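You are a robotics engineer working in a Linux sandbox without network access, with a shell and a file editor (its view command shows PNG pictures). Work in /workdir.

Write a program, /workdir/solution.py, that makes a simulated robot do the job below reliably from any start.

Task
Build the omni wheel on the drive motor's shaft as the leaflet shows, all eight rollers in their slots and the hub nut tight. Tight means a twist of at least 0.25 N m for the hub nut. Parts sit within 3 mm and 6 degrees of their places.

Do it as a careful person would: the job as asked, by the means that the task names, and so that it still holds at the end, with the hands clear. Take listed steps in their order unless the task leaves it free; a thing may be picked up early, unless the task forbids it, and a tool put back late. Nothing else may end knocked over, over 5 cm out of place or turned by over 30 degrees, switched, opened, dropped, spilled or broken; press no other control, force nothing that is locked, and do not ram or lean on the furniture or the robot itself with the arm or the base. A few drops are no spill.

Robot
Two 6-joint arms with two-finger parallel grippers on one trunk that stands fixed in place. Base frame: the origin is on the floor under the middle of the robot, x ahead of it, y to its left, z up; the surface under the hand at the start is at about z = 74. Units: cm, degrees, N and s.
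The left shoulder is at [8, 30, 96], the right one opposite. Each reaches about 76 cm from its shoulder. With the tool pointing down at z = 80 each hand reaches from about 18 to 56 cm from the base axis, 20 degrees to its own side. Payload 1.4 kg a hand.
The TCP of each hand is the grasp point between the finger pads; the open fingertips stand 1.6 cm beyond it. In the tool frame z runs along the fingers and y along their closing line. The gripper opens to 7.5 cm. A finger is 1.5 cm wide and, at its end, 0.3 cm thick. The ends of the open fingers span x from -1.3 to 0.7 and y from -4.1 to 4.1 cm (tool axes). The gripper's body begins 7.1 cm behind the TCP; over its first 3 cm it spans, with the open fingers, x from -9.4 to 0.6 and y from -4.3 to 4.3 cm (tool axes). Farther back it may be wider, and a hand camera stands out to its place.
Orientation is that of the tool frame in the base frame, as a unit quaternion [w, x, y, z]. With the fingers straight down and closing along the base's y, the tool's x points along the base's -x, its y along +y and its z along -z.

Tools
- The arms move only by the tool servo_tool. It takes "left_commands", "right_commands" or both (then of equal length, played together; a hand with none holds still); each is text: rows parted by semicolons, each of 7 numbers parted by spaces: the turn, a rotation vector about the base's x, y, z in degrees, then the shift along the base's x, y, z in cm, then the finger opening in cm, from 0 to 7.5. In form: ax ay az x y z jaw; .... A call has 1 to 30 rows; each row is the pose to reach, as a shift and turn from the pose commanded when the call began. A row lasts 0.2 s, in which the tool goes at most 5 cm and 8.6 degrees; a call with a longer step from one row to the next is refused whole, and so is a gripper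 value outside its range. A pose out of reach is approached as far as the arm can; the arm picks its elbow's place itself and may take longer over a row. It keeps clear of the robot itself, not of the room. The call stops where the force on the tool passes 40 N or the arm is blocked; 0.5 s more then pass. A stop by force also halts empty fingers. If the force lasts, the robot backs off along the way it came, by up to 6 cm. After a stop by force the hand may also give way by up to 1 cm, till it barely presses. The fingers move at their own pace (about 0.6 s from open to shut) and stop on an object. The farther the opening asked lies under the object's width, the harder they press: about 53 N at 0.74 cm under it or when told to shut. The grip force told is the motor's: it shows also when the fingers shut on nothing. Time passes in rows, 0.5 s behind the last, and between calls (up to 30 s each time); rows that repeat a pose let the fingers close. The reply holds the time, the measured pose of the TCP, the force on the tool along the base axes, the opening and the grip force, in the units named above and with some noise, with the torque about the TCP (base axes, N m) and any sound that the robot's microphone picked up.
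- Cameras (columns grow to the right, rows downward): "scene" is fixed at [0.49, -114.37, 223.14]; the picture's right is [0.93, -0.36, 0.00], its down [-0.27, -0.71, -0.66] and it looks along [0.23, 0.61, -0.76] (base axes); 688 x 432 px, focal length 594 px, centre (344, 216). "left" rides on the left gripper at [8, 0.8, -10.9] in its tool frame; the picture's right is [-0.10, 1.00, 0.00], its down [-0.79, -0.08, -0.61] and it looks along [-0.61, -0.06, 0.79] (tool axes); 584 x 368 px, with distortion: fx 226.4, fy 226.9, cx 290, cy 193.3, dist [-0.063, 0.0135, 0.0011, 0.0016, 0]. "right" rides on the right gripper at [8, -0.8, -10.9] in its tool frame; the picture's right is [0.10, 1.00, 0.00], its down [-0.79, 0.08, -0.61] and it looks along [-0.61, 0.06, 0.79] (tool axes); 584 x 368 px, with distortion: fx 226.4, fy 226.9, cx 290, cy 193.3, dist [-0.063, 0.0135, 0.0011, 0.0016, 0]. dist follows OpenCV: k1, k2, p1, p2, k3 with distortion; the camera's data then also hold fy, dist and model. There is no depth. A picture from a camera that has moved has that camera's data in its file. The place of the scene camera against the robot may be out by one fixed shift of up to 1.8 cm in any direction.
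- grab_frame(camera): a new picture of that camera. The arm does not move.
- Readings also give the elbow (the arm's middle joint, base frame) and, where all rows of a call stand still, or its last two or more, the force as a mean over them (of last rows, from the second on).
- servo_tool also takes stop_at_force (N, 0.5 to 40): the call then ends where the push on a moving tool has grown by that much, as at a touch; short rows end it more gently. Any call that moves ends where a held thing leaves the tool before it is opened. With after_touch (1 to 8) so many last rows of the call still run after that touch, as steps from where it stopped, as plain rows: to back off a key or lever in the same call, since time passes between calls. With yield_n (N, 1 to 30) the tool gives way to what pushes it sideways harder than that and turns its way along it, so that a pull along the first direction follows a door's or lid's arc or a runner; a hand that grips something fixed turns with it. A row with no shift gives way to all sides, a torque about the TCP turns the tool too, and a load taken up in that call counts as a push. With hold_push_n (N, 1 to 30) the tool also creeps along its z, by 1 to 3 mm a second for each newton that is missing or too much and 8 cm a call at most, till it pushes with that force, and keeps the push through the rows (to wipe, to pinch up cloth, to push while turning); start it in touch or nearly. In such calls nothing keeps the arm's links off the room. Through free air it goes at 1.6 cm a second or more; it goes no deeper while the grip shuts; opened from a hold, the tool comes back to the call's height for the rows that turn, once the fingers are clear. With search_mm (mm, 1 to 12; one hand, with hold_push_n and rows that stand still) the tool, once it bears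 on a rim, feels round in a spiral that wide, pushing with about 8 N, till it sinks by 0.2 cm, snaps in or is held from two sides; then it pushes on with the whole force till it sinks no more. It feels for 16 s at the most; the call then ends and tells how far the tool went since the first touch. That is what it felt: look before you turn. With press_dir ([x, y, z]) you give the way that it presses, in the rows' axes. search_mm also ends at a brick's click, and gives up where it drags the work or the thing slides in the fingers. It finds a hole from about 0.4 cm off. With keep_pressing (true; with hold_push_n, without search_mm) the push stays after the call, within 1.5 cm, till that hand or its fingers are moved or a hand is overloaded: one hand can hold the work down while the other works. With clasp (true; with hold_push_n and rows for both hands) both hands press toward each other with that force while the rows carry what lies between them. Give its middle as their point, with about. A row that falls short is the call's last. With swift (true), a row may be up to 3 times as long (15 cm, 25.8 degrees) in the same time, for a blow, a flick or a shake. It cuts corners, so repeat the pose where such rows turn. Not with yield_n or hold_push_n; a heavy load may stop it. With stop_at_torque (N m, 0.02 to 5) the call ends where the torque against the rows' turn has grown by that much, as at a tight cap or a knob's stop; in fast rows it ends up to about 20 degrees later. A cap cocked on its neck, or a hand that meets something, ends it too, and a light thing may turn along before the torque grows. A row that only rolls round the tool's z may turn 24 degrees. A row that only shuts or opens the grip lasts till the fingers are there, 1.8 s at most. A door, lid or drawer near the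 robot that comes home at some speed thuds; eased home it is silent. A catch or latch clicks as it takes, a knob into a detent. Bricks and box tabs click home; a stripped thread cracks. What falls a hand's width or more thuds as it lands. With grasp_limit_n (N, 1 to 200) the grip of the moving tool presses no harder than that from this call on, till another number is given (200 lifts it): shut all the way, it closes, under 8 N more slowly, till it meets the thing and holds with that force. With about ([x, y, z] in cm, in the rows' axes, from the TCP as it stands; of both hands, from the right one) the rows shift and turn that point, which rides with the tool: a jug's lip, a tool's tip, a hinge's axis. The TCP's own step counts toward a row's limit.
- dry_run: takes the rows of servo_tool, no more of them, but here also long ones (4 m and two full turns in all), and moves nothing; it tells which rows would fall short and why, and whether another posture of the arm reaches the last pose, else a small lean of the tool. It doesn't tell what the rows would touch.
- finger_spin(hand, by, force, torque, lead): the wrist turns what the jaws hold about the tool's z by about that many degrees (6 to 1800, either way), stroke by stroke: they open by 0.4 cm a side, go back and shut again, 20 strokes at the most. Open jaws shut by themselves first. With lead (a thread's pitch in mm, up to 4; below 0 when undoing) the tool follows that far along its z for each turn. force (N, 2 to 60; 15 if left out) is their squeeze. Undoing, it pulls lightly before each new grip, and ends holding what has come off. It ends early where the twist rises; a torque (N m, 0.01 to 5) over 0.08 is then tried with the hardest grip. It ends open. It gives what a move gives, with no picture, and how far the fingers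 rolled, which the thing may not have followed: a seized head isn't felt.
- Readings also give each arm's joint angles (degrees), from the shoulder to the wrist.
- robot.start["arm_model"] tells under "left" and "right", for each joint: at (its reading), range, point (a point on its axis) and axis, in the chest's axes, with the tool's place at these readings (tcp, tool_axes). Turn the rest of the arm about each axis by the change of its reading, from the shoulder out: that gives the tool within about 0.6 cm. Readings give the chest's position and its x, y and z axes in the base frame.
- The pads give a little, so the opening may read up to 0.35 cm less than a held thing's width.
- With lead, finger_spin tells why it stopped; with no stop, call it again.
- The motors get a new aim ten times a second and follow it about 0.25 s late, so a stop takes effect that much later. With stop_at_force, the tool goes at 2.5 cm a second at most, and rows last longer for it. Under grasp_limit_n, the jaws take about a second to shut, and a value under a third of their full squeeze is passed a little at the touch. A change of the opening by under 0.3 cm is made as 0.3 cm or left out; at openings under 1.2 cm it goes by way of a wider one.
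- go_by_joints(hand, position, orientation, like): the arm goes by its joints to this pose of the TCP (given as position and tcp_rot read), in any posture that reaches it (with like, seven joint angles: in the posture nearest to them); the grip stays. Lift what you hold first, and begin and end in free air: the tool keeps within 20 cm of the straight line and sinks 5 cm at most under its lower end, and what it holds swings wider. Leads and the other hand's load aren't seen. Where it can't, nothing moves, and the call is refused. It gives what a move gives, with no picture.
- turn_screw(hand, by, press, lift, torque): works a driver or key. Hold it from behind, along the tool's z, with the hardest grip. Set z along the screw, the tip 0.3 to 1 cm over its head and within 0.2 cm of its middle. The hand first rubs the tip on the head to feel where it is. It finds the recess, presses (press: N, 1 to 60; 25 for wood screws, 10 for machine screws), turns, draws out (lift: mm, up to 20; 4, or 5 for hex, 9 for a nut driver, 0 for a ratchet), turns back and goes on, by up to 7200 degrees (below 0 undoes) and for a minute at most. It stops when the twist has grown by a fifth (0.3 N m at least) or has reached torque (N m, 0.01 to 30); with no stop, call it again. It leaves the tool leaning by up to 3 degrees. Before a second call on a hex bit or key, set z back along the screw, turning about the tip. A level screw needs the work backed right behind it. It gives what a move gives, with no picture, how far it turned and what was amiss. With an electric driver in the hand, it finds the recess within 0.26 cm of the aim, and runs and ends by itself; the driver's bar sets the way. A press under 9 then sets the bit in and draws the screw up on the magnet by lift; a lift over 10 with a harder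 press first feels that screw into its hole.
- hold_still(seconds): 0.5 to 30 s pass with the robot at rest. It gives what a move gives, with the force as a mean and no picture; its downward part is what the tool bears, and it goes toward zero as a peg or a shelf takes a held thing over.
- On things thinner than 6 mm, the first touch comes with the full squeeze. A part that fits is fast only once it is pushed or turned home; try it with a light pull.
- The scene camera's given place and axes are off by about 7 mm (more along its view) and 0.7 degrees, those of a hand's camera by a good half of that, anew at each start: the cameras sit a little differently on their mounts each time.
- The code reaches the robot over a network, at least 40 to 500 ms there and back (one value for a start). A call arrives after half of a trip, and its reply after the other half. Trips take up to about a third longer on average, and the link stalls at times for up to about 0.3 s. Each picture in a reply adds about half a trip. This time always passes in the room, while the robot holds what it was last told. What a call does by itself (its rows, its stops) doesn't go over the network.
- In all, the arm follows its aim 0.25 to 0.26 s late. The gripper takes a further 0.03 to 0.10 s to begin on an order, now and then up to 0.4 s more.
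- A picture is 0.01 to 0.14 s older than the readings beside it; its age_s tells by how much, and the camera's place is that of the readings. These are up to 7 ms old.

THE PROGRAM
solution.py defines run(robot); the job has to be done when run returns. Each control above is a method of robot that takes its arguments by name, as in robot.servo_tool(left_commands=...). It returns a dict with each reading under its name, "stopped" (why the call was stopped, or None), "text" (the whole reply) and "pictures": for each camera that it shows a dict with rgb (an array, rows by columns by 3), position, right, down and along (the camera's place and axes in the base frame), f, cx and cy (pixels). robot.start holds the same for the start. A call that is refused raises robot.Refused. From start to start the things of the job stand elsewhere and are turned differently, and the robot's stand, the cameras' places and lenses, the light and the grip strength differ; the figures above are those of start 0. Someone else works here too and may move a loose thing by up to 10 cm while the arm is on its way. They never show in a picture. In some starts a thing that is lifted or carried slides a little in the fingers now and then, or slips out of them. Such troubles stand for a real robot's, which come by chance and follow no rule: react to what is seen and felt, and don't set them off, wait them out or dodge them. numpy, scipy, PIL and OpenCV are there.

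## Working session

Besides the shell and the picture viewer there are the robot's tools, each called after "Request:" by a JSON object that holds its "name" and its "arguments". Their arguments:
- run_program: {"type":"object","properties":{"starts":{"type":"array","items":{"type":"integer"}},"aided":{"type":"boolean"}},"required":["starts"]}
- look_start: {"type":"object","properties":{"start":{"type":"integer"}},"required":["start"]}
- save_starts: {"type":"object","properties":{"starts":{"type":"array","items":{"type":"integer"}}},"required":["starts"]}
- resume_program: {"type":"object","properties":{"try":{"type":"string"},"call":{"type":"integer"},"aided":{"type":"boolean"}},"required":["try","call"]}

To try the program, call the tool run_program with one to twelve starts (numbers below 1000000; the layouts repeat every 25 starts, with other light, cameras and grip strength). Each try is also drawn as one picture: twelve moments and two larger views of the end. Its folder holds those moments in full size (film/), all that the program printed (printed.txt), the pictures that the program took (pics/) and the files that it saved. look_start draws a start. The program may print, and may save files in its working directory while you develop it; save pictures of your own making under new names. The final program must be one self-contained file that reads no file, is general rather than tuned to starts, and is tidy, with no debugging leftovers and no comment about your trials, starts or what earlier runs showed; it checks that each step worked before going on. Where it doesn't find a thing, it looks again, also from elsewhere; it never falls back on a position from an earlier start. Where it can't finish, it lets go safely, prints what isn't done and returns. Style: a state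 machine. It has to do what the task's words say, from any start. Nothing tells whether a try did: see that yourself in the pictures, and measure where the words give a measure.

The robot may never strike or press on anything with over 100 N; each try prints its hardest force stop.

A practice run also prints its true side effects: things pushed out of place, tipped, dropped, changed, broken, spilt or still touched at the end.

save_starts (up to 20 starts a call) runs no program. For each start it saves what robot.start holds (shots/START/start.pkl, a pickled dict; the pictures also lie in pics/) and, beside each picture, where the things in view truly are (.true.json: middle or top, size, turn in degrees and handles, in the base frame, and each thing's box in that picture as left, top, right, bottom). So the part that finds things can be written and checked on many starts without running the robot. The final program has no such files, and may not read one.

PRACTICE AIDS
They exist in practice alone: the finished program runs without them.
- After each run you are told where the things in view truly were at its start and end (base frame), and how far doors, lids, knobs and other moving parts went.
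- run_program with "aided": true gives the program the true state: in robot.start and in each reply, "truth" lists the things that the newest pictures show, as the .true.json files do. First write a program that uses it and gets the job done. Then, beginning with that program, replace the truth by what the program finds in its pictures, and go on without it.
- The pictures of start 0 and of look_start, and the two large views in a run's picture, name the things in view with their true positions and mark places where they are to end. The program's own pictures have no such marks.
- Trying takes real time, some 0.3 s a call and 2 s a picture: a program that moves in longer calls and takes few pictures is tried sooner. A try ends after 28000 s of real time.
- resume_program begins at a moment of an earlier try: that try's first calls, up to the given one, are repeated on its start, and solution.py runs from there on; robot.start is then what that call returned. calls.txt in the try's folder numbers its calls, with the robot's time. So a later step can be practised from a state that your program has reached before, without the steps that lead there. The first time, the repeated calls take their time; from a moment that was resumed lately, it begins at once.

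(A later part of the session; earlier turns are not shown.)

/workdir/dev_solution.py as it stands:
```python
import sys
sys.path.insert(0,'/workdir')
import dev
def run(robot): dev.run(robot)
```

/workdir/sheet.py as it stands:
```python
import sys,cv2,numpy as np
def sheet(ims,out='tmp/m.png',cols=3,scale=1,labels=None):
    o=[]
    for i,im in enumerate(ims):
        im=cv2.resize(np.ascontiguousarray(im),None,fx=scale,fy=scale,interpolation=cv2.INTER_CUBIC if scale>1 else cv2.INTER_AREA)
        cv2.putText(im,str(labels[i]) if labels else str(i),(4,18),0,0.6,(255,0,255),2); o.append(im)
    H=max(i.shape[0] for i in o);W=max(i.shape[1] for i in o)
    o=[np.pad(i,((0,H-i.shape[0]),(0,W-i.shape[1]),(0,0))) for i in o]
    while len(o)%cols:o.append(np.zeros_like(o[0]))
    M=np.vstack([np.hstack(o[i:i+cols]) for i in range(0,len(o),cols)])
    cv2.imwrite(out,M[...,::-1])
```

```bash
cd /workdir && cp dev_solution.py solution.py && cat src/e_bench.py src/c_view.py
```

```text
# ---------------------------------------------------------------- finding things

AREAS = {HALF: (25, 170), COVER: (25, 170), NUT: (9, 50), MOTOR: (60, 400), CRADLE: (60, 330), ROLLER: (2.5, 45)}
GOOD_FIT = 0.55
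NEAREST_WALL = 57
SIDESTEPS = shift([1, -1, 0, 0], [0, 0, 1, -1])
ROLLER_SEATS = ['roller %d' % (k + 1) for k in range(8)]
SEATS = {'half': (HALF, np.eye(4)), **{seat: (ROLLER, slot) for seat, slot in zip(ROLLER_SEATS, SLOTS)},
         'cover': (COVER, shift(0, 0, HUB)), 'nut': (NUT, shift(0, 0, HUB + COVER_HEIGHT))}     # in order of assembly


def new_group(shape, pose=np.eye(4)):
    """A thing, and if it is a cradle also the rollers in it."""
    group = [Thing(shape, pose)]
    for seat in CRADLE_SEATS if shape is CRADLE else ():
        group.append(Thing(ROLLER, pose @ seat))
        group[-1].cradle = group[0]
    return group


def is_real(fit):
    """Whether a fit shows its thing. A roller's plain outline also fits shadows, so its edges must be clear."""
    clear = fit.quality > 0.65 and fit.seen > 13 and fit.evidence > 0.42 * fit.seen
    return clear if fit.shape is ROLLER else fit.quality > GOOD_FIT


def sightings(view, group, known, sigma):
    """Fits of a group that stands on the table to the patches of its colour."""
    shape, found = group[0].shape, []
    period = {HALF: 45, COVER: 45, NUT: 1}.get(shape, shape.period)     # of its rough outline
    for spot in view.blobs(shape.colours[0], *AREAS[shape], known):
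        reach = (7 if shape is MOTOR else 3) * view.focal[0] / norm(spot - view.eye)
        turns = range(0, period, 9 if period < 90 else 15)
        score, pose = view.match(shape, shift(*spot[:2], TABLE), turns, int(np.clip(reach, 6, 70)))
        if score > 0.2:
            score, pose = view.match(shape, pose, [-5, -2, 0, 2, 5], 8)
        if score > 0.3:
            others = {HALF: [45.0], COVER: [45.0], NUT: [10.0, 20.0], CRADLE: [180.0] * (len(group) < 5)}
            poses = pose @ rot(2, np.array([0.0] + others.get(shape, [])))
            fit = best_fit(view, group, known, poses, sigma, 1, ranges=(8, 5, 3, 2))
            fit.score, fit.relative = score + fit.quality, inv(view.pose) @ fit.pose
            if fit.quality > GOOD_FIT and fit.score > 1.25:
                found.append(fit)
    return found


def stray_sightings(view, part, known):
    """Fits of a part that may have fallen onto something to the patches of its colour."""
    shape, found = part.shape, []
    for spot in view.blobs(shape.colours[0], AREAS[shape][0] / 2, AREAS[shape][1] * 2, known):
        places = []
        for rise in (0, 1.5, COLLAR, COLLAR + 2):
            place = view.eye + (spot - view.eye) * (view.eye[2] - part.table_height - rise) / (view.eye[2] - spot[2])
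            if rise == 0 or any(t.shape.distance(carry(inv(t.pose), [place - 2 * UP]), 3)[0] < 2.5 for t in known):
                places.append(place)
        turns = rot(2, np.arange(0, shape.period, min(shape.period / 6, 30.0)))
        poses = [shift(*place) @ turn for place in places for turn in turns]
        fit = best_fit(view, [part], known, poses, spread([8, 8, 20], 1.0), 1, ranges=(12, 8, 6, 4, 3, 2, 2))
        fit.score = fit.evidence
        if fit.quality > 0.65 and fit.seen > 10 and is_real(fit):
            found.append(fit)
    return found


def clusters(fits, shape, count):
    """Groups the sightings of a shape by place; gives the best groups, each with its best sighting first."""
    groups = []
    for fit in sorted((f for f in fits if f.shape is shape), key=lambda f: -f.score * min(f.seen, 150)):
        fit.pose = fit.view.pose @ fit.relative
        near = [g for g in groups if norm(g[0].pose[:2, 3] - fit.pose[:2, 3]) < min(9, 2 * shape.radius)]
        if near:
            near[0].append(fit)
        else:
            groups.append([fit])
    return sorted(groups, key=lambda g: -sum(f.score * min(f.seen, 150) for f in g))[:count]


def calibrate(arms, groups):
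    """Finds the arms' errors that make all sightings of each thing agree on one level pose; gives these poses."""
    fits = [f for group in groups for f in group]
    owner = np.array([k for k, group in enumerate(groups) for _ in group])
    readings = np.array([f.view.q for f in fits])
    in_tool = np.array([f.view.arm.mount @ f.relative for f in fits])
    period = np.array([45.0 if f.shape in (HALF, COVER) else f.shape.period for f in fits])
    weights = np.array([np.linalg.cholesky(inv(4 * inv(f.information + 0.01 * np.eye(6)) + spread(0.3, 0.07))).T
                        for f in fits])
    usual = np.tile([1.5, 2, 2, 3, 3, 3, 1.5, 1.5, 1.5, 0.08, 0.08, 0.25], 2)

    def misses(x):
        seen = in_tool.copy()
        for arm, error in zip(arms, x[:24].reshape(2, 12)):
            own = [f.view.arm is arm for f in fits]
            seen[own] = arm.true_pose(readings[own], error) @ in_tool[own]
        px, py, turn = x[24:].reshape(-1, 3)[owner].T
        miss = gap(seen, shift(px, py, TABLE) @ rot(2, heading(seen) - wrap(heading(seen) - turn, period)))
        miss = np.einsum('nij,nj->ni', weights, miss)
        return np.r_[(miss / (1 + (miss ** 2).sum(1, keepdims=True) / 12) ** 0.25).ravel(), x[:24] / usual]

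    places = [(*g[0].pose[:2, 3], heading(g[0].pose)) for g in groups]
    x = least_squares(misses, np.r_[arms[0].error, arms[1].error, np.ravel(places)], max_nfev=25).x
    for arm, error in zip(arms, x[:24].reshape(2, 12)):
        arm.error = error
    return [shift(px, py, TABLE) @ rot(2, turn) for px, py, turn in x[24:].reshape(-1, 3)]


def left_edge(views):
    """How far to the left the table top is seen to reach."""
    for y in range(NEAREST_WALL, 100):
        rows = [(view, view.project(np.linspace([28, y, TABLE], [66, y, TABLE], 20))) for view in views]
        hues = np.concatenate([view.sample(view.hues, pixels)[view.open_at(pixels)] for view, pixels in rows])
        if (hues == WOOD).sum() <= 0.35 * len(hues):
            break
    return y


class Bench:
    """What is known of the things. Each look corrects it for the arm that took the picture."""

    COUNTS = {MOTOR: 1, HALF: 1, COVER: 1, CRADLE: 2, NUT: 1}

    def __init__(self):
        self.motor, self.cradles, self.loose, self.mounted = None, [], [], {}
        self.missing = []       # groups of things, each at its last known place
        self.wall = NEAREST_WALL

    def things(self, *but):
        known = [self.motor, *self.cradles, *self.loose, *self.mounted.values()]
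        return [t for t in known if t and t.grip is None and t not in but]

    def obstacles(self, *but):
        return [Thing(STAND, np.eye(4)), Thing(WALL, shift(0, self.wall)), *self.things(*but)]

    def add(self, group):
        self.cradles += [t for t in group if t.shape is CRADLE]
        self.loose += [t for t in group if t.shape is not CRADLE]

    def lose(self, group):
        self.cradles = [t for t in self.cradles if t not in group]
        self.loose = [t for t in self.loose if t not in group]
        self.mounted = {seat: t for seat, t in self.mounted.items() if t not in group}
        self.missing.append(group)

    def group(self, part):
        """The cradle and all in it if the part lies in one, else the part alone."""
        return [part.cradle, *(t for t in self.loose if t.cradle is part.cradle)] if part.cradle else [part]

    def seat_pose(self, seat):
        base = self.mounted['half'].pose if 'half' in self.mounted else self.motor.pose @ shift(0, 0, COLLAR)
        return base @ SEATS[seat][1]

    def offset(self, seat, pose):
        """Where a pose is from a seat, along the base axes."""
        return pose[:3, 3] - self.seat_pose(seat)[:3, 3]

    def next_seats(self):
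        """The empty seats of the leaflet's next step."""
        empty = [seat for seat in SEATS if seat not in self.mounted]
        return [seat for seat in empty if SEATS[seat][0] is SEATS[empty[0]][0]]

    def free_spots(self, radius):
        """Places on the table well away from all things, those that both arms reach best first."""
        spots = np.array(sorted(product(range(28, 53, 4), range(-40, 41, 4), [TABLE + 0.3]),
                                key=lambda spot: np.hypot(spot[0] - 36, spot[1])))
        need = radius + 4
        free = norm(spots - self.motor.place) > need + HALF.radius
        for thing in self.things():
            free &= thing.shape.distance(carry(inv(thing.pose), spots), need) >= need
        return spots[free, :2]

    def map_out(self, arms, views, fits):
        """Calibrates the arms by the sightings and lists where the things are."""
        groups = [group for shape, count in self.COUNTS.items() for group in clusters(fits, shape, count)]
        if not groups or groups[0][0].shape is not MOTOR:
            raise Setback('the motor is not to be seen')
        found = [new_group(group[0].shape, pose) for group, pose in zip(groups, calibrate(arms, groups))]
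        for view in views:
            view.arm.place_view(view)
        self.wall = left_edge(views)
        self.motor, self.cradles, self.loose, self.missing = found[0][0], [], [], []
        for group in found[1:]:
            self.add(group)
        for shape, count in self.COUNTS.items():
            for _ in range(count - sum(group[0].shape is shape for group in found)):
                self.lose(new_group(shape, self.motor.pose))

    def see_held(self, view):
        """Notes how the held part lies in the fingers, where it can slide and pivot."""
        arm, part = view.arm, view.arm.held
        slides = product((0, -0.7, 0.7), (0, -0.7, 0.7), (0.0, -18.0, 18.0))
        poses = [arm.pose @ shift(x, 0, z + 1) @ rot(1, pivot) @ shift(0, 0, -1) @ part.grip for x, z, pivot in slides]
        sigma = spread([1, 4, 8 if part.shape is NUT else 1.5], [0.25, 0.05, 0.25], arm.pose)
        others, options = view.fingers + self.things(), dict(ranges=(10, 6, 4, 3, 2, 2), hidden=view.hand)
        fit = best_fit(view, [part], others, poses[:1], sigma, 1, **options)
        if fit.seen > 14 and fit.quality < 0.6:
            slid = best_fit(view, [part], others, poses[1:], sigma, 1, **options)
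            fit = slid if slid.quality > 0.6 and slid.evidence > fit.evidence + 4 else fit
        if fit.seen > 14 and fit.quality > 0.45:
            part.pose, part.grip = fit.pose, inv(arm.pose) @ fit.pose
            arm.place_view(view)

    def see_wheel(self, view):
        """Corrects where the motor and all on it are; tells whether they were seen."""
        wheel = [part for seat, part in self.mounted.items() if seat != 'nut'] or [self.motor]
        prior = level(wheel[0].pose, TABLE + COLLAR * bool(self.mounted))
        poses = [prior, *SIDESTEPS @ prior]
        fit = best_fit(view, wheel, self.things(*wheel), poses, spread([0.5, 0.5, 2], [0.6, 0.6, 0.25]), GOOD_FIT)
        if fit.quality > 0.45:
            fit.adopt([self.motor, *self.mounted.values()])
        return fit.quality > 0.45

    def see_loose(self, view, group):
        """Corrects where a loose part or a cradle lies; tells whether it was seen."""
        first = group[0]
        if first.place[2] < first.table_height + 0.7 and tilt(first.pose) < 4:
            prior, sigma = level(first.pose, first.table_height), spread([0.5, 0.5, 6], [0.6, 0.6, 0.2])
        else:
            prior, sigma = first.pose, spread(5, 0.4)
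        turns = rot(2, np.array([10.0, -10, 10, -10]) * (first.shape is NUT))
        poses = [prior, view.match(first.shape, prior, [0], 25)[1], *SIDESTEPS @ prior @ turns]
        fit = best_fit(view, group, self.things(*group), poses, sigma, 0.8)
        if is_real(fit):
            fit.adopt(group)
        return is_real(fit)

    def see_side(self, view, part):
        """Tells by a found part's inner edges which side of it is up."""
        shape = part.shape
        rim = shape.middles[norm(shape.middles[:, :2]).argmax(), 2]
        poses = [part.pose, part.pose @ shift(0, 0, 2 * rim) @ OVER][::-1 if part.overturned else 1]
        turns = rot(2, np.array([0, shape.period / 2]))
        up, over = (best_fit(view, [part], self.things(part), pose @ turns, spread(3, 0.5), 1) for pose in poses)
        (over if over.evidence > 0.9 * up.evidence else up).adopt([part])

    def see_alone(self, view, part):
        """The fit by itself of a part that should lie in a seat or a cradle."""
        turn, move = ([0.5, 4, 4], [0.08, 0.3, 0.3]) if part.shape is ROLLER else ([1, 1, 6], [0.1, 0.1, 0.3])
        poses = part.pose @ shift(0, 0, [0, 0.5]) @ rot(2, np.array([0, 15.0 * (part.shape is NUT)]))
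        sigma = spread(turn, move, part.pose)
        return best_fit(view, [part], self.things(part), poses, sigma, 0.8, ranges=(8, 5, 3, 2, 2))

    def spot(self, view, group):
        """Fits that may be the missing group, the likeliest first."""
        fits = [] if group[0].shape is ROLLER else sightings(view, group, self.things(), spread([1, 1, 5], [1, 1, 0.3]))
        if not fits and group[0].shape is not CRADLE:
            fits = stray_sightings(view, group[0], self.things())
        return sorted(fits, key=lambda fit: -fit.score)


# ---------------------------------------------------------------- pictures

def contrast_table():
    """For each pair of colours, the mix of channels that steps up by one from the second to the first."""
    table = np.zeros((len(COLOURS), len(COLOURS), 3))
    for (i, inner), (o, outer) in product(enumerate(COLOURS), repeat=2):
        kept, dropped = (outer, inner) if i == DARK or (i, o) == (GREY, WOOD) else (inner, outer)
        mix = kept - unit(dropped) * (kept @ unit(dropped))     # blind to shadows on the dropped colour
        if norm(mix) < 10:
            mix = np.ones(3) * ((i == DARK) != (o == DARK))
        if mix.any():
            table[i, o] = mix / (mix @ (inner - outer)) * (inner + outer).sum() / 2
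    return table


CONTRAST = contrast_table()


class View:
    """A hand camera's picture with its lens and its pose."""

    def __init__(self, picture, gain=1.0):
        self.rgb = (picture['rgb'] * gain).astype(np.float32)
        self.size = np.array(self.rgb.shape[1::-1])
        self.focal = np.array([picture['f'], picture.get('fy', picture['f'])])
        self.centre = np.array([picture['cx'], picture['cy']])
        self.dist = np.array(picture.get('dist', np.zeros(5)), float)
        axes = np.array([picture['right'], picture['down'], picture['along']]).T
        self.pose = frame(Rotation.from_matrix(axes).as_matrix(), picture['position'])
        self.hidden = np.zeros(self.rgb.shape[:2], bool)      # covered by the hand and what it holds

    @property
    def eye(self):
        return self.pose[:3, 3]

    def project(self, points):
        X = (points - self.eye) @ self.pose[:3, :3]
        xy = X[..., :2] / np.maximum(X[..., 2:], 0.3)
        x, y = np.moveaxis(xy / np.maximum(norm(xy)[..., None] / 2.5, 1), -1, 0)
        k1, k2, p1, p2 = self.dist[:4]
        r2 = x * x + y * y
        g = 1 + k1 * r2 + k2 * r2 * r2
        return np.stack([x * g + 2 * p1 * x * y + p2 * (r2 + 2 * x * x),
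                         y * g + p1 * (r2 + 2 * y * y) + 2 * p2 * x * y], -1) * self.focal + self.centre

    def rays(self, pixels):
        K = np.array([[self.focal[0], 0, self.centre[0]], [0, self.focal[1], self.centre[1]], [0, 0, 1]])
        xy = cv2.undistortPoints(np.array(pixels, float).reshape(-1, 1, 2), K, self.dist).reshape(-1, 2)
        return unit(np.c_[xy, np.ones(len(xy))]) @ self.pose[:3, :3].T

    def ground(self, pixels, height):
        """Where the pixels' rays meet a level plane."""
        rays = self.rays(pixels)
        return self.eye + rays * ((height - self.eye[2]) / np.minimum(rays[:, 2], -1e-3))[:, None]

    def sample(self, layer, pixels):
        u, v = np.moveaxis(np.clip(pixels.round(), 0, self.size - 1).astype(int), -1, 0)
        return layer[v, u]

    def open_at(self, pixels, hidden=None):
        """Which pixels lie in the picture and are not covered."""
        inside = ((pixels > 2) & (pixels < self.size - 3)).all(-1)
        return inside & ~self.sample(self.hidden if hidden is None else hidden, pixels)

    def outline(self, things, solids=()):
        mask = np.zeros(self.rgb.shape[:2], np.uint8)
        for corners in [carry(t.pose, c) for t in things for c in t.shape.corners] + list(solids):
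            hull = cv2.convexHull((self.project(corners) * 8).round().astype(np.int32))
            cv2.fillConvexPoly(mask, hull, 1, shift=3)
        return mask

    @cached_property
    def hues(self):
        """Each pixel's nearest colour regardless of brightness; all colourless ones count as grey."""
        rgb = cv2.GaussianBlur(self.rgb, (0, 0), 0.7) + 0.5
        known = COLOURS[:DARK] / COLOURS[:DARK].sum(1, keepdims=True)
        hues = ((known ** 2).sum(1) - 2 * (rgb / rgb.sum(2, keepdims=True)) @ known.T).argmin(2)
        return np.where((hues == WOOD) & (rgb.mean(2) < 28), GREY, hues)

    def blobs(self, colour, least, most, known):
        """Table points of the patches of a colour, other than on known things, with an area (cm2) in the range."""
        alike = (GREY, DARK, STEEL) if colour in (GREY, STEEL) else (colour,)
        taken = self.outline([], [carry(t.pose, corners) for t in known
                                  for corners, c in zip(t.shape.corners, t.shape.colours) if c in alike])
        mask = (self.hues == min(colour, GREY)) & ~self.hidden & (cv2.dilate(taken, np.ones((5, 5))) == 0)
        if colour == DARK:
            mask &= cv2.GaussianBlur(self.rgb.mean(2), (0, 0), 0.7) < 62
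        mask = cv2.morphologyEx(mask.astype(np.uint8), cv2.MORPH_OPEN if colour == DARK else cv2.MORPH_CLOSE,
                                np.ones((3, 3)))
        count, labels, stats, _ = cv2.connectedComponentsWithStats(mask)
        for k in 1 + np.flatnonzero(stats[1:count, cv2.CC_STAT_AREA] > 30):
            pixels = np.argwhere(labels == k)[:, ::-1]
            middle = pixels.mean(0)
            a, b, c = self.ground(middle + [[0, 0], [1, 0], [0, 1]], TABLE + 1)
            area = len(pixels) * norm(np.cross(b - a, c - a))
            if least < area < most and (a[:2] > BENCH[0]).all() and (a[:2] < BENCH[1]).all():
                yield a

    def match(self, shape, pose, turns, reach):
        """Slides the shape's outline over the table; gives the best score (up to 1) and its pose."""
        colour = min(shape.colours[0], GREY)
        pad = reach + 1
        layers = [np.pad(np.where(self.hidden, 0.5, self.hues == c).astype(np.float32), pad, constant_values=0.5)
                  for c in (colour, WOOD)]
        best = (-1.0, pose)
        for T in pose @ rot(2, np.asarray(turns, float)):
            body = self.outline([Thing(shape, T)])
            grown = cv2.dilate(body, np.ones((11, 11)))
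            ring = grown - cv2.dilate(body, np.ones((5, 5)))
            if body.sum() < 20 or ring.sum() < 20:
                continue
            u, v, w, h = cv2.boundingRect(grown)
            window = np.s_[v + pad - reach:v + h + pad + reach, u + pad - reach:u + w + pad + reach]
            scores = sum(cv2.matchTemplate(layer[window], (mask[v:v + h, u:u + w] / mask.sum()).astype(np.float32),
                                           cv2.TM_CCORR) for layer, mask in zip(layers, (body, ring))) - 1
            _, score, _, offset = cv2.minMaxLoc(scores)
            if score > best[0]:
                middle = np.array([u + w / 2, v + h / 2])
                start, end = self.ground([middle, middle + offset - reach], T[2, 3] + 0.5)
                best = (score, shift(*(end - start)) @ T)
        return best


class Fit:
    """Moves a rigid group of things till their edges lie on those of a picture.

    The first thing starts at the prior pose and is held to it by the covariance sigma of turn and shift.
    seen is how much edge should show, quality the share of it that was found.
    """

    def __init__(self, view, group, others, prior, sigma, ranges=(12, 8, 5, 3, 2, 2), hidden=None):
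        self.view, self.group, self.others, self.shape = view, group, others, group[0].shape
        self.hidden = view.hidden if hidden is None else hidden
        self.pose, self.bias = prior, 0.0       # the bias is how far all edges seem pushed outward
        self.quality = self.evidence = self.seen = 0.0
        self.information = np.zeros((6, 6))
        stiffness = np.diag([0.0] * 6 + [6.0])
        stiffness[:6, :6] = inv(sigma)
        for k, reach in enumerate(ranges):
            if k in (0, len(ranges) - 2) and not self.sample_edges():
                return
            target, strength = self.measure(reach)
            for _ in range(3):
                miss, J = self.linearise(target)
                weight = self.share * np.minimum(strength / 0.2, 1) / ((0.35 * reach) ** 2 + (1.4 * miss) ** 2)
                H = J.T @ (J * weight[:, None])
                pull = J.T @ (weight * miss) + stiffness @ np.r_[gap(self.pose, prior), self.bias]
                step = -np.linalg.solve(H + stiffness, pull)
                self.pose, self.bias = nudge(self.pose, step), self.bias + step[6]
        self.information = H[:6, :6] - np.outer(H[6, :6], H[6, :6]) / (H[6, 6] + stiffness[6, 6])
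        found = self.share * (strength > 0) * (np.abs(miss) < 1.0)
        self.seen = self.share[self.signed].sum()
        self.quality = found[self.signed].sum() / max(self.seen, 4.0)
        self.evidence = (found * np.minimum(strength / 0.1, 1) - 0.4 * self.share).sum()

    @property
    def motion(self):
        return self.pose @ inv(self.group[0].pose)

    def adopt(self, things):
        """Moves the things as the fit has moved its group."""
        motion = self.motion
        for thing in things:
            thing.pose = motion @ thing.pose

    def sample_edges(self):
        """Lists the edge points that should show, with their outward normals and colours."""
        view = self.view
        group = [thing.moved(self.motion) for thing in self.group]
        edges = np.vstack([np.c_[carry(t.pose, t.shape.edges[:, :3]),
                                 (t.shape.edges[:, 3:12].reshape(-1, 3) @ t.pose[:3, :3].T).reshape(-1, 9),
                                 t.shape.edges[:, 12]] for t in group])
        sight = edges[:, :3] - view.eye
        first, second = (edges[:, 6:9] * sight).sum(1) < 0, (edges[:, 9:12] * sight).sum(1) < 0
        smooth = (edges[:, 6:9] * edges[:, 9:12]).sum(1) > 0.9
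        keep = np.where(smooth, first != second, first | second)
        keep &= view.open_at(view.project(edges[:, :3]), self.hidden)
        if keep.sum() < 8:
            return False
        edges, sight = edges[keep], sight[keep]
        pixels = view.project(edges[:, :3])
        along = view.project(edges[:, :3] + edges[:, 3:6] * edges[:, 12:]) - pixels
        normal = unit(along[:, ::-1] * [1, -1])
        rays = view.rays(pixels + np.array([-1.6, -0.25, 0.25, 1.6])[:, None, None] * normal)
        depth, colour, facing = cast(group + self.others, view.eye, rays)
        depth, colour, facing = np.minimum(depth, 1e3).reshape(4, -1), colour.reshape(4, -1), facing.reshape(4, -1, 3)
        flip = depth[2] < depth[1]
        inner, outer = np.where(flip, colour[[2, 1]], colour[[1, 2]])
        shows = (inner != outer) | ((facing[1] * facing[2]).sum(1) < 0.8) | (np.abs(depth[1] - depth[2]) > 0.8)
        keep = shows & (colour[0] == colour[1]) & (colour[2] == colour[3])
        keep &= np.abs(depth[1:3].min(0) - norm(sight)) < 0.6
        self.points = carry(inv(self.pose), edges[keep, :3])
        self.normal = np.where(flip[:, None], -normal, normal)[keep]
        self.mix = CONTRAST[inner[keep], outer[keep]]
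        self.signed = self.mix.any(1)
        self.shady = ((inner == DARK) & (outer == GREY))[keep]      # grey in the shade can be the darker one
        self.share = np.minimum(norm(along[keep]) / 4, 1)
        return keep.sum() >= 8

    def measure(self, reach):
        """Seeks each edge along its normal; gives the pixels found and their strength, zero for none."""
        pixels = self.view.project(carry(self.pose, self.points))
        offsets = np.arange(-reach - 2, reach + 2.01, 0.5)
        track = pixels[:, None] + offsets[:, None] * self.normal[:, None]
        across = self.normal[:, None, ::-1] * [1, -1]
        rgb = sum(cv2.remap(self.view.rgb, (track + k * across).astype(np.float32), None, cv2.INTER_LINEAR)
                  for k in (-1, 0, 1)) / 3
        light = rgb.sum(2) + 15
        contrast = (rgb * self.mix[:, None]).sum(2) / light.mean(1, keepdims=True)
        signal = np.where(self.signed[:, None], contrast, np.log(light))
        slope = -2 * gaussian_filter1d(signal, 1.2, axis=1, order=1)
        slope = np.where(self.signed[:, None], slope, np.abs(slope) * (reach <= 2))
        slope = np.where(self.shady[:, None] & (slope < 0), -0.7 * slope, slope)
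        peak = (slope > 0.04) & (slope >= np.roll(slope, 1, 1)) & (slope >= np.roll(slope, -1, 1))
        score = slope * np.exp(-0.5 * (offsets / reach) ** 2) * peak * self.view.open_at(track, self.hidden)
        best = score[:, 4:-4].argmax(1) + 4
        a, b, c = (slope[np.arange(len(best)), best + k] for k in (-1, 0, 1))
        good = score[np.arange(len(best)), best] > 0
        offset = offsets[best] + good * 0.25 * (a - c) / np.minimum(a - 2 * b + c, -1e-6)
        return pixels + offset[:, None] * self.normal, b * good

    def linearise(self, target):
        points = carry(self.pose, self.points)
        arm = points - self.pose[:3, 3]
        moves = [np.cross(np.radians(e), arm) for e in np.eye(3)] + list(np.eye(3))
        pixels = self.view.project(points)
        J = [((self.view.project(points + 0.01 * move) - pixels) * self.normal).sum(1) / 0.01 for move in moves]
        miss = ((pixels - target) * self.normal).sum(1) + self.bias * self.signed
        return miss, np.stack(J + [1.0 * self.signed], 1)


def best_fit(view, group, others, priors, sigma, enough, **options):
    """The best of the fits from several poses; one whose quality is enough ends the search."""
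    fits = []
    for prior in priors:
        fits.append(Fit(view, group, others, prior, sigma, **options))
        if fits[-1].quality > enough:
            return fits[-1]
    return max(fits, key=lambda fit: fit.evidence)


def spread(turn, move, pose=np.eye(4)):
    """Covariance from the spreads of turn and shift along the axes of a pose."""
    A = np.kron(np.eye(2), pose[:3, :3])
    return A @ np.diag(np.r_[np.ones(3) * turn, np.ones(3) * move] ** 2) @ A.T
```

```bash
cd /workdir && python tmp/o.py 045_start120 143 147 161; cat tmp/o.py; ls runs | tail -20
```

```text
import sys,glob; sys.path.insert(0,'/workdir')
import cv2
from sheet import sheet
ims=[];labels=[]
for a in sys.argv[1:]:
    if '_' in a: run='/workdir/runs/'+a; continue
    ims.append(cv2.imread('%s/v%04d.jpg'%(run,int(a)))[...,::-1][:,200:1000]); labels.append(run[-9:]+' '+a)
sheet(ims,out='/workdir/tmp/m.png',cols=2 if len(ims)<5 else 3,scale=1 if len(ims)<3 else .75 if len(ims)<5 else .62,labels=labels)
043_start107
043_start108
043_start109
043_start111
043_start113
044_start101
045_start110
045_start112
045_start114
045_start115
045_start116
045_start117
045_start118
045_start119
045_start120
045_start121
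045_start122
045_start127
046_start0
047_start0
```

View /workdir/tmp/m.png

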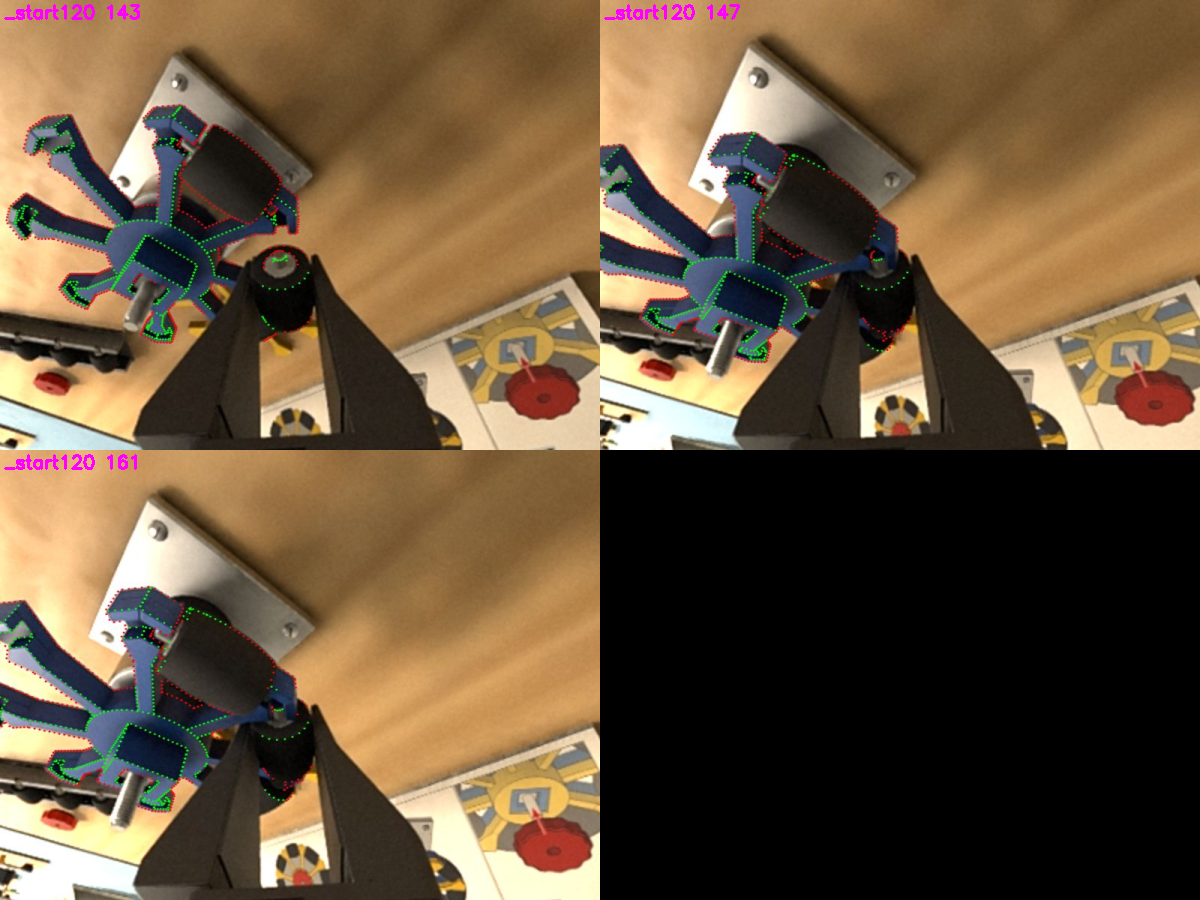

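```bash
cd /workdir && cat dev.py && cat tmp/replay.py && grep -n "^ *14[0-9] \|^014[0-9]\|v014" runs/045_start120/dev.txt | head -30
```

```text
"""logging wrapper around omni.py"""
import sys,os,pickle,time,traceback,json
sys.path.insert(0,'/workdir')
from dbg import *
LOG=open('dev.txt','w'); CALLS=[]; STATE={'n':0,'t':0,'truth':None,'last':{}}; STATS=Counter()
def log(*a): print(*a,file=LOG,flush=True)
def f2(v): return '['+' '.join('%.2f'%x for x in np.ravel(v))+']'
class Rec:
    def __init__(s,r): s.r=r; s.start=r.start; s.Refused=r.Refused; CALLS.append(('start',None,r.start))
    def __getattr__(s,name):
        def call(**kw):
            try: out=getattr(s.r,name)(**kw)
            except s.Refused as e: log('** REFUSED',STATE['n'],e); raise
            STATE['n']+=1; STATE['t']=out.get('time',STATE['t'])
            if name!='grab_frame': STATE['last']=out
            CALLS.append((name,kw,{k:v for k,v in out.items()}))
            if out.get('stopped'): log('    !! stopped',STATE['n'],out['stopped'])
            for line in out.get('text','').split('\n'):
                if 'sound' in line.lower() or 'heard' in line.lower(): log('    !!',STATE['n'],line)
            if name=='grab_frame': STATE['truth']=out.get('truth')
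            return out
        return call
B=[None]; VIEW=[None,[]]
def flush():
    v,fits=VIEW
    if v is not None: cv2.imwrite('v%04d.jpg'%v.n,draw(v,fits)[:600,:,::-1],[cv2.IMWRITE_JPEG_QUALITY,80])
    VIEW[:]=[None,[]]
def wrapm(cls,name,after,before=None):
    f=getattr(cls,name,None)
    if f is None: return
    def g(self,*a,**k):
        if before: before(self,*a,**k)
        r=f(self,*a,**k); after(self,r,*a,**k); return r
    g.__name__=name; setattr(cls,name,g)
def where(arm):
    b=B[0]; L=STATE['last']; s='f%s w%.2f tw%.2f'%(L.get(arm.name+'_wrist_force'),arm.width,arm.twist)
    if arm.held and b.job and b.job.seat:
        S=b.bench.seat_pose(b.job.seat); g=gap(arm.held.pose,S@b.job.turn_to)
        if norm(g[3:])<8: s='off%s rot%s '%(f2(g[3:]@S[:3,:3]),f2(g[:3]@S[:3,:3]))+s
    return s
NAMES={ROLLER:'roller',HALF:'slotted wheel half',COVER:'wheel cover',NUT:'hub nut',CRADLE:'roller cradle'}
def snapped(arm,v):
    flush(); v.n=STATE['n']; VIEW[0]=v
    T=STATE['truth']; b=B[0]; bench=b.bench
    part,seat=(b.job.part,b.job.seat) if b.job else (bench.mounted.get('nut'),'nut')
    if T and part:
        T=T['things'] if isinstance(T,dict) else T
        H=[t for t in T if t['name']=='slotted wheel half']
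        P=sorted([t for t in T if t['name']==NAMES[part.shape]],key=lambda t:norm(t['centre']-part.place))
        if P:
            s='   truth %s yaw %s tilt %s'%(P[0]['centre'],P[0]['yaw'],P[0]['tilt'])
            if H and 'half' in bench.mounted and seat:
                h=heading(bench.mounted['half'].pose)
                S=shift(*H[0]['centre'])@shift(0,0,-1.4)@rot(2,h+wrap(H[0]['yaw']-h,90))@SEATS[seat][1]
                o=carry(inv(S),P[0]['centre'])-[0,0,{ROLLER:0,COVER:.88,NUT:.88,HALF:1.4}[part.shape]]
                if norm(o)<8: s+=' off'+f2(o)
            log(s)
DEPTH=[0]
def logfit(f,view,group,extra=''):
    if view is VIEW[0] and f.quality>.2: VIEW[1].append(f)
    if B[0].bench.motor and STATE.get('state')!='survey': log('   fit',view.n,group[0].shape.name,'q%.2f n%.0f e%.0f b%.2f'%(f.quality,f.seen,f.evidence,f.bias),f2(gap(f.pose,group[0].pose)),extra)
_bf=omni.best_fit
def bf(view,group,*a,**k):
    DEPTH[0]=0; f=_bf(view,group,*a,**k); logfit(f,view,group,'x%d'%DEPTH[0] if DEPTH[0]>1 else ''); return f
omni.best_fit=bf
def counted(*a,**k): DEPTH[0]+=1
wrapm(Fit,'__init__',counted)
wrapm(Arm,'snap',snapped)
for m in('dip','glide','trim','bear','relax','shut','let_go','sweep'): wrapm(Arm,m,lambda a,r,*x,m=m,**k:STATE.get('state')!='survey' and log('  ',m,STATE['n'],where(a)))
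def chosen(b,r):
    j=b.job
    if j: log(' job',j.arm.name,j.part.shape.name,f2(j.part.place),'->',j.seat,'cost %.1f lean %.0f'%(j.cost,180-tilt(j.grip)),'roll %.0f'%tilt(j.turn_from))
wrapm(Builder,'choose',chosen)
def seen(b,r):
    log('   => seen',where(b.arm)) if b.arm.held else None
wrapm(Bench,'see_wheel',lambda s,r,v:seen(B[0],r))
def tally(name):
    def f(b,r,*a): STATS[b.job.part.shape.name.split()[-1],name,bool(r)]+=1; log('  ',name.upper(),r)
    return f
wrapm(Builder,'enter',tally('enter')); wrapm(Builder,'press_home',tally('press'))
wrapm(Builder,'is_seated',lambda b,r,seat,fit:log('   seated',seat,r,f2(b.bench.offset(seat,fit.pose)@b.bench.seat_pose(seat)[:3,:3])))
wrapm(Builder,'survey',lambda b,r:[log(' ',t.shape.name,f2(t.place),'%.1f'%heading(t.pose)) for t in b.bench.things() if t.shape is not ROLLER]+[log(' err',f2(a.error),f2((a.mount-a.given_mount)[:3,3])) for a in b.arms])
def snapshot(b,name):
    for a in b.arms+[b]: a.robot=None
    names={id(v):k for k,v in vars(omni).items() if isinstance(v,Shape)}; names.update({id(h):('H',s.name) for s,h in HANDLING.items()}); names.update({id(h):('O',s.name) for s,h in OVERTURNED.items()})
    class P(pickle.Pickler):
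        def persistent_id(s,o): return names.get(id(o))
    try: P(open('s%04d_%s.pkl'%(STATE['n'],name),'wb')).dump(vars(b))
    finally:
        for a in b.arms+[b]: a.robot=STATE['robot']
def restore(path,robot):
    class U(pickle.Unpickler):
        def persistent_load(s,k): return [h for sh,h in (HANDLING if k[0]=='H' else OVERTURNED).items() if sh.name==k[1]][0] if isinstance(k,tuple) else getattr(omni,k)
    b=Builder(robot) if robot else Builder.__new__(Builder); vars(b).update(U(open(path,'rb')).load())
    for a in b.arms+[b]: a.robot=robot
    return b
for m in('survey','choose','fetch','carry','seat','release','recover','search','reach_nut','stroke','firm_up','inspect','finish','put_down','tip_over','rake'):
    def before(b,*a,m=m):
        STATE['state']=m; log('%s @%d t=%.0f'%(m.upper(),STATE['n'],STATE['t']))
        if m in('choose','carry','seat','recover','firm_up'): snapshot(b,m)
    wrapm(Builder,m,lambda *a:None,before)
_si=Setback.__init__
SEEN=[]
def si(s,*a):
    _si(s,*a); log('** SETBACK',STATE['n'],*a); print('@%d'%STATE['n'],end=' '); SEEN.append(a)
    if SEEN[-4:]==[a]*4 and 'slipped' not in a[0]: raise RuntimeError('repeats')
Setback.__init__=si
def run(robot,resume=None,body=None):
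    r=STATE['robot']=Rec(robot); t=time.time()
    try:
        if resume:
            base=os.path.basename(resume); STATE['n']=int(base[1:5]); b=B[0]=restore(resume,None)
            for a in b.arms+[b]: a.robot=r
            if body: body(b)
            else: b.run(getattr(b,base[6:-4]))
        else:
            b=B[0]=Builder(r); b.run()
    except Exception: log(traceback.format_exc()); print(traceback.format_exc()[-600:])
    flush(); pickle.dump(CALLS,open('calls.pkl','wb'))
    s=' '.join('%s:%d/%d/%d'%(n,STATS[n,'enter',True]+STATS[n,'enter',False],STATS[n,'enter',True],STATS[n,'press',True]) for n in('half','roller','cover','nut'))
    log('STATS',s); print(s,'real %.0f s'%(time.time()-t))
    log('friction',[f2(a.friction) for a in b.arms],'sag',[f2(a.sag) for a in b.arms])
def drops(want,seed=0):
    """opens the fingers during carries; want(part name, drops so far of that part, rng) tells whether"""
    orig=Arm.play; done=Counter(); rng=np.random.default_rng(seed)
    def play(arm,aims,rest=0,**o):
        if STATE.get('state')=='carry' and arm.held and len(aims)>4 and B[0].job is not STATE.get('job'):
            STATE['job']=B[0].job; part=arm.held
            if want(part.shape.name,done[id(part)],rng):
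                done[id(part)]+=1; k=int(rng.integers(2,min(len(aims),20))); robot=arm.robot
                class R:
                    def servo_tool(s,**kw):
                        key=arm.name+'_commands'; rows=kw[key].split(';')
                        for j in range(len(rows)-6,len(rows)-4): rows[j]=rows[j].rsplit(' ',1)[0]+' %.2f'%min(arm.held_width+1.2,7.5)
                        log('** DROP',part.shape.name,f2(arm.true_pose(aims[k-2])[:3,3])); return robot.servo_tool(**{key:';'.join(rows)})
                arm.robot=R(); B[0].setbacks-=1
                try: return orig(arm,aims[:k+1],4)
                finally: arm.robot=robot
        return orig(arm,aims,rest,**o)
    Arm.play=play
"""offline replay: from replay import *; b=replay(run, snapshot, upto)"""
import sys,os,pickle
sys.path.insert(0,'/workdir'); os.chdir('/workdir/tmp')
import dev, omni
from dev import *
class Stop(Exception): pass
class Fake:
    class Refused(Exception): pass
    def __init__(s,calls,first,upto): s.calls=calls; s.n=first; s.upto=upto; s.start=calls[0][2]; s.sent=[]
    def __getattr__(s,name):
        def call(**kw):
            s.sent.append(kw)
            if s.n>=s.upto: raise Stop
            if name=='servo_tool' and s.calls[s.n+1-s.base][0]!=name:
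                return [c for c in s.calls[:s.n+1-s.base] if c[0]==name][-1][2]
            while True:
                s.n+=1; nm,k,out=s.calls[s.n-s.base]; STATE['n']=s.n
                if nm==name: return out
                for a in B[0].arms:
                    if a.name+'_commands' in k: a.take_readings(out)
        return call
def replay(run,snap,upto,base=0):
    calls=pickle.load(open('/workdir/runs/%s/calls.pkl'%run,'rb')); n=int(snap[1:5])
    r=Fake(calls,n,upto); r.base=base; STATE['robot']=r; STATE['n']=n
    b=B[0]=restore('/workdir/runs/%s/%s.pkl'%(run,snap),None)
    for a in b.arms+[b]: a.robot=r
    try: b.run(getattr(b,snap[6:]))
    except Stop: pass
    return b
```

```bash
cd /workdir && cat src/a_head.py src/b_shapes.py
```

```text
"""Builds the omni wheel on the motor shaft: slotted half, eight rollers, cover, hub nut.

Everything is found with the hand cameras by fitting the parts' outlines to the pictures.
A survey calibrates both arms; every grasp and insertion is then corrected from a close look.
Units are cm, degrees and newtons; poses are 4x4 matrices, often stacked in arrays.
"""
from collections import Counter
from contextlib import suppress
from dataclasses import dataclass, replace
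from functools import cached_property
from itertools import islice, product

import cv2
import numpy as np
from scipy.ndimage import gaussian_filter1d
from scipy.optimize import least_squares, linear_sum_assignment
from scipy.spatial import ConvexHull
from scipy.spatial.transform import Rotation

TABLE = 74.0
BENCH = np.array([[21.0, -54.0], [73.0, 64.0]])   # the part of the table top that is searched


class Setback(Exception):
    """A step did not work; the state machine looks at things afresh and goes on."""


# ---------------------------------------------------------------- rigid geometry

def rot(axis, degrees):
    """Turn about axis 0, 1 or 2."""
    a = np.radians(degrees)
    T = np.tile(np.eye(4), np.shape(a) + (1, 1))
    i, j = (axis + 1) % 3, (axis + 2) % 3
    T[..., i, i] = T[..., j, j] = np.cos(a)
    T[..., j, i] = np.sin(a)
    T[..., i, j] = -np.sin(a)
    return T


def shift(x, y=0.0, z=0.0):
    v = np.stack(np.broadcast_arrays(x, y, z), -1)
    T = np.tile(np.eye(4), v.shape[:-1] + (1, 1))
    T[..., :3, 3] = v
    return T


def frame(R, p):
    T = shift(*p)
    T[:3, :3] = R
    return T


def inv(T):
    return np.linalg.inv(T)


def carry(T, points):
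    """The points (n x 3) of a frame, as seen from outside it."""
    return np.asarray(points, float) @ np.swapaxes(T[..., :3, :3], -1, -2) + (
        T[..., None, :3, 3] if np.ndim(points) > 1 else T[..., :3, 3])


def norm(v):
    return np.linalg.norm(v, axis=-1)


def unit(v):
    return v / np.maximum(norm(v), 1e-9)[..., None]


def gap(A, B):
    """Turn vector and shift that take pose B to pose A."""
    R = A[..., :3, :3] @ np.swapaxes(B[..., :3, :3], -1, -2)
    turn = Rotation.from_matrix(R.reshape(-1, 3, 3)).as_rotvec(degrees=True)
    return np.concatenate([turn.reshape(R.shape[:-1]), A[..., :3, 3] - B[..., :3, 3]], -1)


def nudge(T, step):
    """The inverse of gap: pose T turned about its own origin and shifted."""
    R = Rotation.from_rotvec(np.array(step[:3], float), degrees=True).as_matrix()
    return frame(R @ T[:3, :3], T[:3, 3] + step[3:6])


def heading(T):
    return np.degrees(np.arctan2(T[..., 1, 0], T[..., 0, 0]))


def tilt(T):
    return np.degrees(np.arccos(np.clip(T[..., 2, 2], -1, 1)))


def level(T, height):
    """Pose T set upright at the given height."""
    return shift(T[0, 3], T[1, 3], height) @ rot(2, heading(T))


def unrolled(T):
    """Pose T turned about its x till its y is level."""
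    return T @ rot(0, np.degrees(np.arctan2(-T[2, 1], T[2, 2])))


def wrap(angle, period=360.0):
    return (angle + period / 2) % period - period / 2


UP = np.array([0, 0, 1.0])
DOWN = rot(1, 180.0)      # the tool pointing down
OVER = rot(0, 180.0)      # a part upside down


# ---------------------------------------------------------------- shapes of the things

WOOD, BLUE, YELLOW, RED, GREY, DARK, STEEL = range(7)
COLOURS = np.array([[150, 112, 68], [25, 55, 115], [150, 120, 14], [130, 20, 17],
                    [105, 105, 107], [40, 40, 40], [125, 125, 125]], float)


class Shape:
    """A union of convex solids, each with a colour, and sample points along its edges."""

    def __init__(self, name, solids, period=360.0):
        self.name, self.period = name, period      # it looks the same after a turn by the period
        self.corners = [np.asarray(corners, float) for corners, _ in solids]
        self.colours = np.array([colour for _, colour in solids])
        self.middles = np.array([c.mean(0) for c in self.corners])
        self.radii = np.array([norm(c - m).max() for c, m in zip(self.corners, self.middles)])
        self.low, self.high = np.vstack(self.corners).min(0), np.vstack(self.corners).max(0)
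        self.radius = norm(np.vstack(self.corners)).max()
        self.planes, samples = [], []
        for corners in self.corners:
            hull = ConvexHull(corners)
            faces = hull.equations
            self.planes.append(faces[np.unique(faces.round(4) + 0.0, axis=0, return_index=True)[1]])
            for i, j in product(range(len(faces)), range(3)):
                other = hull.neighbors[i, j]
                if other > i and faces[i, :3] @ faces[other, :3] < 0.99995:
                    a, b = corners[np.delete(hull.simplices[i], j)]
                    length = norm(b - a)
                    count = max(1, round(length / 0.2))
                    samples += [(*a + (b - a) * (k + 0.5) / count, *(b - a) / length, *faces[i, :3],
                                 *faces[other, :3], length / count) for k in range(count)]
        self.edges = self.real_edges(np.array(samples))

    def real_edges(self, edges):
        """Drops the samples on seams between the solids."""
        point, along, first, second = (edges[:, None, k:k + 3] for k in (0, 3, 6, 9))
        angle = (np.arange(16)[:, None] + 0.37) * np.pi / 8
        ring = point + 0.012 * (np.cos(angle) * first + np.sin(angle) * np.cross(along, first))
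        filled = (self.distance(ring.reshape(-1, 3), 0.01) < 1e-4).reshape(-1, 16).sum(1)
        smooth = (first * second).sum((1, 2)) > 0.9
        return edges[np.where(smooth, filled <= 8, (filled <= 7) | ((filled >= 10) & (filled <= 14)))]

    def distance(self, points, reach):
        """A lower bound of the points' signed distance from the shape, good up to reach."""
        result = np.ones(len(points)) * reach
        near = np.flatnonzero(np.maximum(self.low - points, points - self.high).max(1) < reach)
        for planes, middle, radius in zip(self.planes, self.middles, self.radii):
            i = near[norm(points[near] - middle) < radius + np.maximum(result[near], 0)]
            result[i] = np.minimum(result[i], (points[i] @ planes[:, :3].T + planes[:, 3]).max(1))
        return result

    def cast(self, origin, rays):
        """Depth, colour and surface normal where rays from the origin first meet the shape."""
        depth, colour, normal = np.full(len(rays), np.inf), np.full(len(rays), WOOD), np.zeros_like(rays)
        offset = self.middles - origin
        near = (offset ** 2).sum(1) - (rays @ offset.T) ** 2 < self.radii ** 2
        for k in np.flatnonzero(near.any(0)):
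            i, planes = np.flatnonzero(near[:, k]), self.planes[k]
            slope = rays[i] @ planes[:, :3].T + 1e-12
            reach = -(planes[:, :3] @ origin + planes[:, 3]) / slope
            entries = np.where(slope < 0, reach, -np.inf)
            enter, leave = entries.max(1), np.where(slope > 0, reach, np.inf).min(1)
            hit = (enter > 0) & (enter < leave) & (enter < depth[i])
            i = i[hit]
            depth[i], colour[i], normal[i] = enter[hit], self.colours[k], planes[entries[hit].argmax(1), :3]
        return depth, colour, normal


def prism(outline, bottom, top):
    return np.array([[x, y, z] for z in (bottom, top) for x, y in outline], float)


def box(x0, x1, y0, y1, bottom, top):
    return prism([(x0, y0), (x1, y0), (x1, y1), (x0, y1)], bottom, top)


def lathe(*profile, sides=32):
    angles = np.arange(sides) * 2 * np.pi / sides
    return np.array([[r * np.cos(a), r * np.sin(a), z] for r, z in profile for a in angles])


def around(solids, count, colour):
    return [(carry(rot(2, 360 * k / count), solid), colour) for k in range(count) for solid in solids]


def wheel_solids(colour, hole, hub, spoke, heads):
    """A hub with a square hole and eight spokes; heads lists the steps of their ends: from, to, height."""
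    arc = [(2.61 * np.cos(a), 2.61 * np.sin(a)) for a in np.linspace(-np.pi / 4, np.pi / 4, 11)]
    slope = np.tan(np.pi / 8)
    arms = [carry(rot(2, 22.5), box(2.5, 5.6, -0.3, 0.3, 0, spoke))]
    arms += [prism([(a, 1.7), (b, 1.7), (b, b * slope), (a, a * slope)], 0, height) * [1, side, 1]
             for a, b, height in heads for side in (1, -1)]
    return around([prism([(hole, -hole), *arc, (hole, hole)], 0, hub)], 4, colour) + around(arms, 8, colour)


def cradle_solids():
    notches = [-9] + [y + d for y in CRADLE_SEATS[:, 1, 3] for d in (-0.32, 0.32)] + [9]
    wall = [box(1.7, 2.49, -9, 9, 0.6, 1.92)]
    wall += [box(1.7, 2.49, a, b, 1.92, 2.32) for a, b in zip(notches[::2], notches[1::2])]
    return [(box(-3.01, 3.01, -9, 9, 0, 0.6), GREY)] + around(wall, 2, GREY)


def roller_solids():
    """The barrel is a hair under size, as dark things look in a picture."""
    barrel = lathe(*[(1.285 - 0.17 * f * f, 1.535 * f) for f in np.linspace(-1, 1, 7)], sides=24)
    solids = [(barrel, DARK), (lathe((0.65, -1.66), (0.65, 1.66), sides=16), STEEL),
              (lathe((0.25, -2.15), (0.25, 2.15), sides=16), STEEL)]
    return [(corners[:, [2, 0, 1]], colour) for corners, colour in solids]


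def nut_solids():
    angles = np.radians(7.5 * np.arange(-2, 3))
    lobe, hole = np.c_[np.cos(angles), np.sin(angles)], [(0.41, 0.11), (0.41, -0.11)]
    rim = [prism([*hole, *lobe * (np.c_[[2.22, 2.31, 2.4, 2.31, 2.22]] - bevel)], 0.55, NUT_HEIGHT - 0.1 + bevel)
           for bevel in (0, 0.1)]
    return around([np.vstack(rim), prism([*hole, *lobe[::2] * 1.65], 0, 0.55)], 12, RED)


def finger_solids(side):
    sections = [[(x, side * y, z) for x in (back, front) for y in (0.024, 0.024 + thickness)]
                for z, back, front, thickness in FINGER_SECTIONS]
    return [(np.array(a + b), DARK) for a, b in zip(sections, sections[1:])]


COLLAR, SQUARE_TOP, STUD_TOP = 7.8, 10.38, 12.68      # heights on the motor
HUB, BOSS_TOP, COVER_HEIGHT, NUT_HEIGHT = 1.17, 2.8, 1.76, 1.75
FINGER_SECTIONS = np.array([(1.6, -0.67, 0.636, 0.277), (-0.8, -2.37, 0.566, 0.712), (-5.3, -5.14, 0.765, 2.37)])
CRADLE_SEATS = shift(0, (np.arange(4) - 1.5) * 4.6, 2.13)
SLOTS = rot(2, 45.0 * np.arange(8)) @ shift(6.0, 0, 0.85) @ rot(2, 90.0)     # a roller's axis is its x

MOTOR = Shape('motor', [
    (box(-4.98, 4.98, -4.98, 4.98, 0.76, 0.8), STEEL),      # only the plate's top: its sides mirror the table
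    (lathe((2.44, 0.8), (2.44, 4.58)), DARK),
    (lathe((2.7, 4.58), (2.7, 6.6)), STEEL), (lathe((1.77, 6.6), (1.77, COLLAR)), STEEL),
    (np.vstack([box(-0.7, 0.7, -0.7, 0.7, COLLAR, SQUARE_TOP - 0.15),
                box(-0.56, 0.56, -0.56, 0.56, COLLAR, SQUARE_TOP)]), STEEL),
    (lathe((0.4, SQUARE_TOP), (0.4, STUD_TOP - 0.12), (0.29, STUD_TOP), sides=20), DARK)], 90)
HALF = Shape('slotted half', [
    *wheel_solids(BLUE, 0.715, HUB, 1.12, [(4.59, 5.72, 1.12), (5.72, 6.29, 0.6), (6.29, 6.65, 1.12)]),
    *around([prism([(0.715, -0.715), (1.3, -1.3), (1.3, 1.3), (0.715, 0.715)], HUB, BOSS_TOP)], 4, BLUE)], 90)
COVER = Shape('cover', wheel_solids(YELLOW, 1.32, COVER_HEIGHT, 0.78, [(4.59, 6.65, 0.78)]), 90)
NUT = Shape('hub nut', nut_solids(), 30)
ROLLER = Shape('roller', roller_solids(), 180)
CRADLE = Shape('cradle', cradle_solids(), 180)
FINGERS = [Shape('finger', finger_solids(side)) for side in (1, -1)]
PALM = box(-9.4, 1.8, -7.2, 7.2, -11.0, -5.0)
STAND = Shape('stand', [(box(-20, 17, -50, 50, 80, 91), DARK)])       # the robot's, with room to see past it
WALL = Shape('wall', [(box(0, 80, 0, 20, TABLE, 130), GREY)])         # along the bench's left edge
BERTH = Shape('berth', [(lathe((12, 0), (12, 16)), DARK)])      # round the motor, for the wrist of a hand that lies low


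class Thing:
    """A shape at a pose."""

    def __init__(self, shape, pose):
        self.shape, self.pose = shape, pose
        self.grip = None        # its pose in the tool's frame while it is held
        self.cradle = None      # the cradle that a roller lies in

    @property
    def place(self):
        return self.pose[:3, 3]

    @property
    def table_height(self):
        """The height of its origin when it lies level on the table."""
        return TABLE - self.shape.low[2]

    @property
    def overturned(self):
        return self.pose[2, 2] < 0

    def moved(self, motion):
        return Thing(self.shape, motion @ self.pose)


def cast(things, origin, rays):
    """Depth, colour and surface normal of what the rays meet first."""
    depth, colour, normal = np.full(len(rays), np.inf), np.full(len(rays), WOOD), np.zeros_like(rays)
    for thing in things:
        R = thing.pose[:3, :3]
        d, c, n = thing.shape.cast((origin - thing.place) @ R, rays @ R)
        first = d < depth
        depth[first], colour[first], normal[first] = d[first], c[first], n[first] @ R.T
    return depth, colour, normal
```

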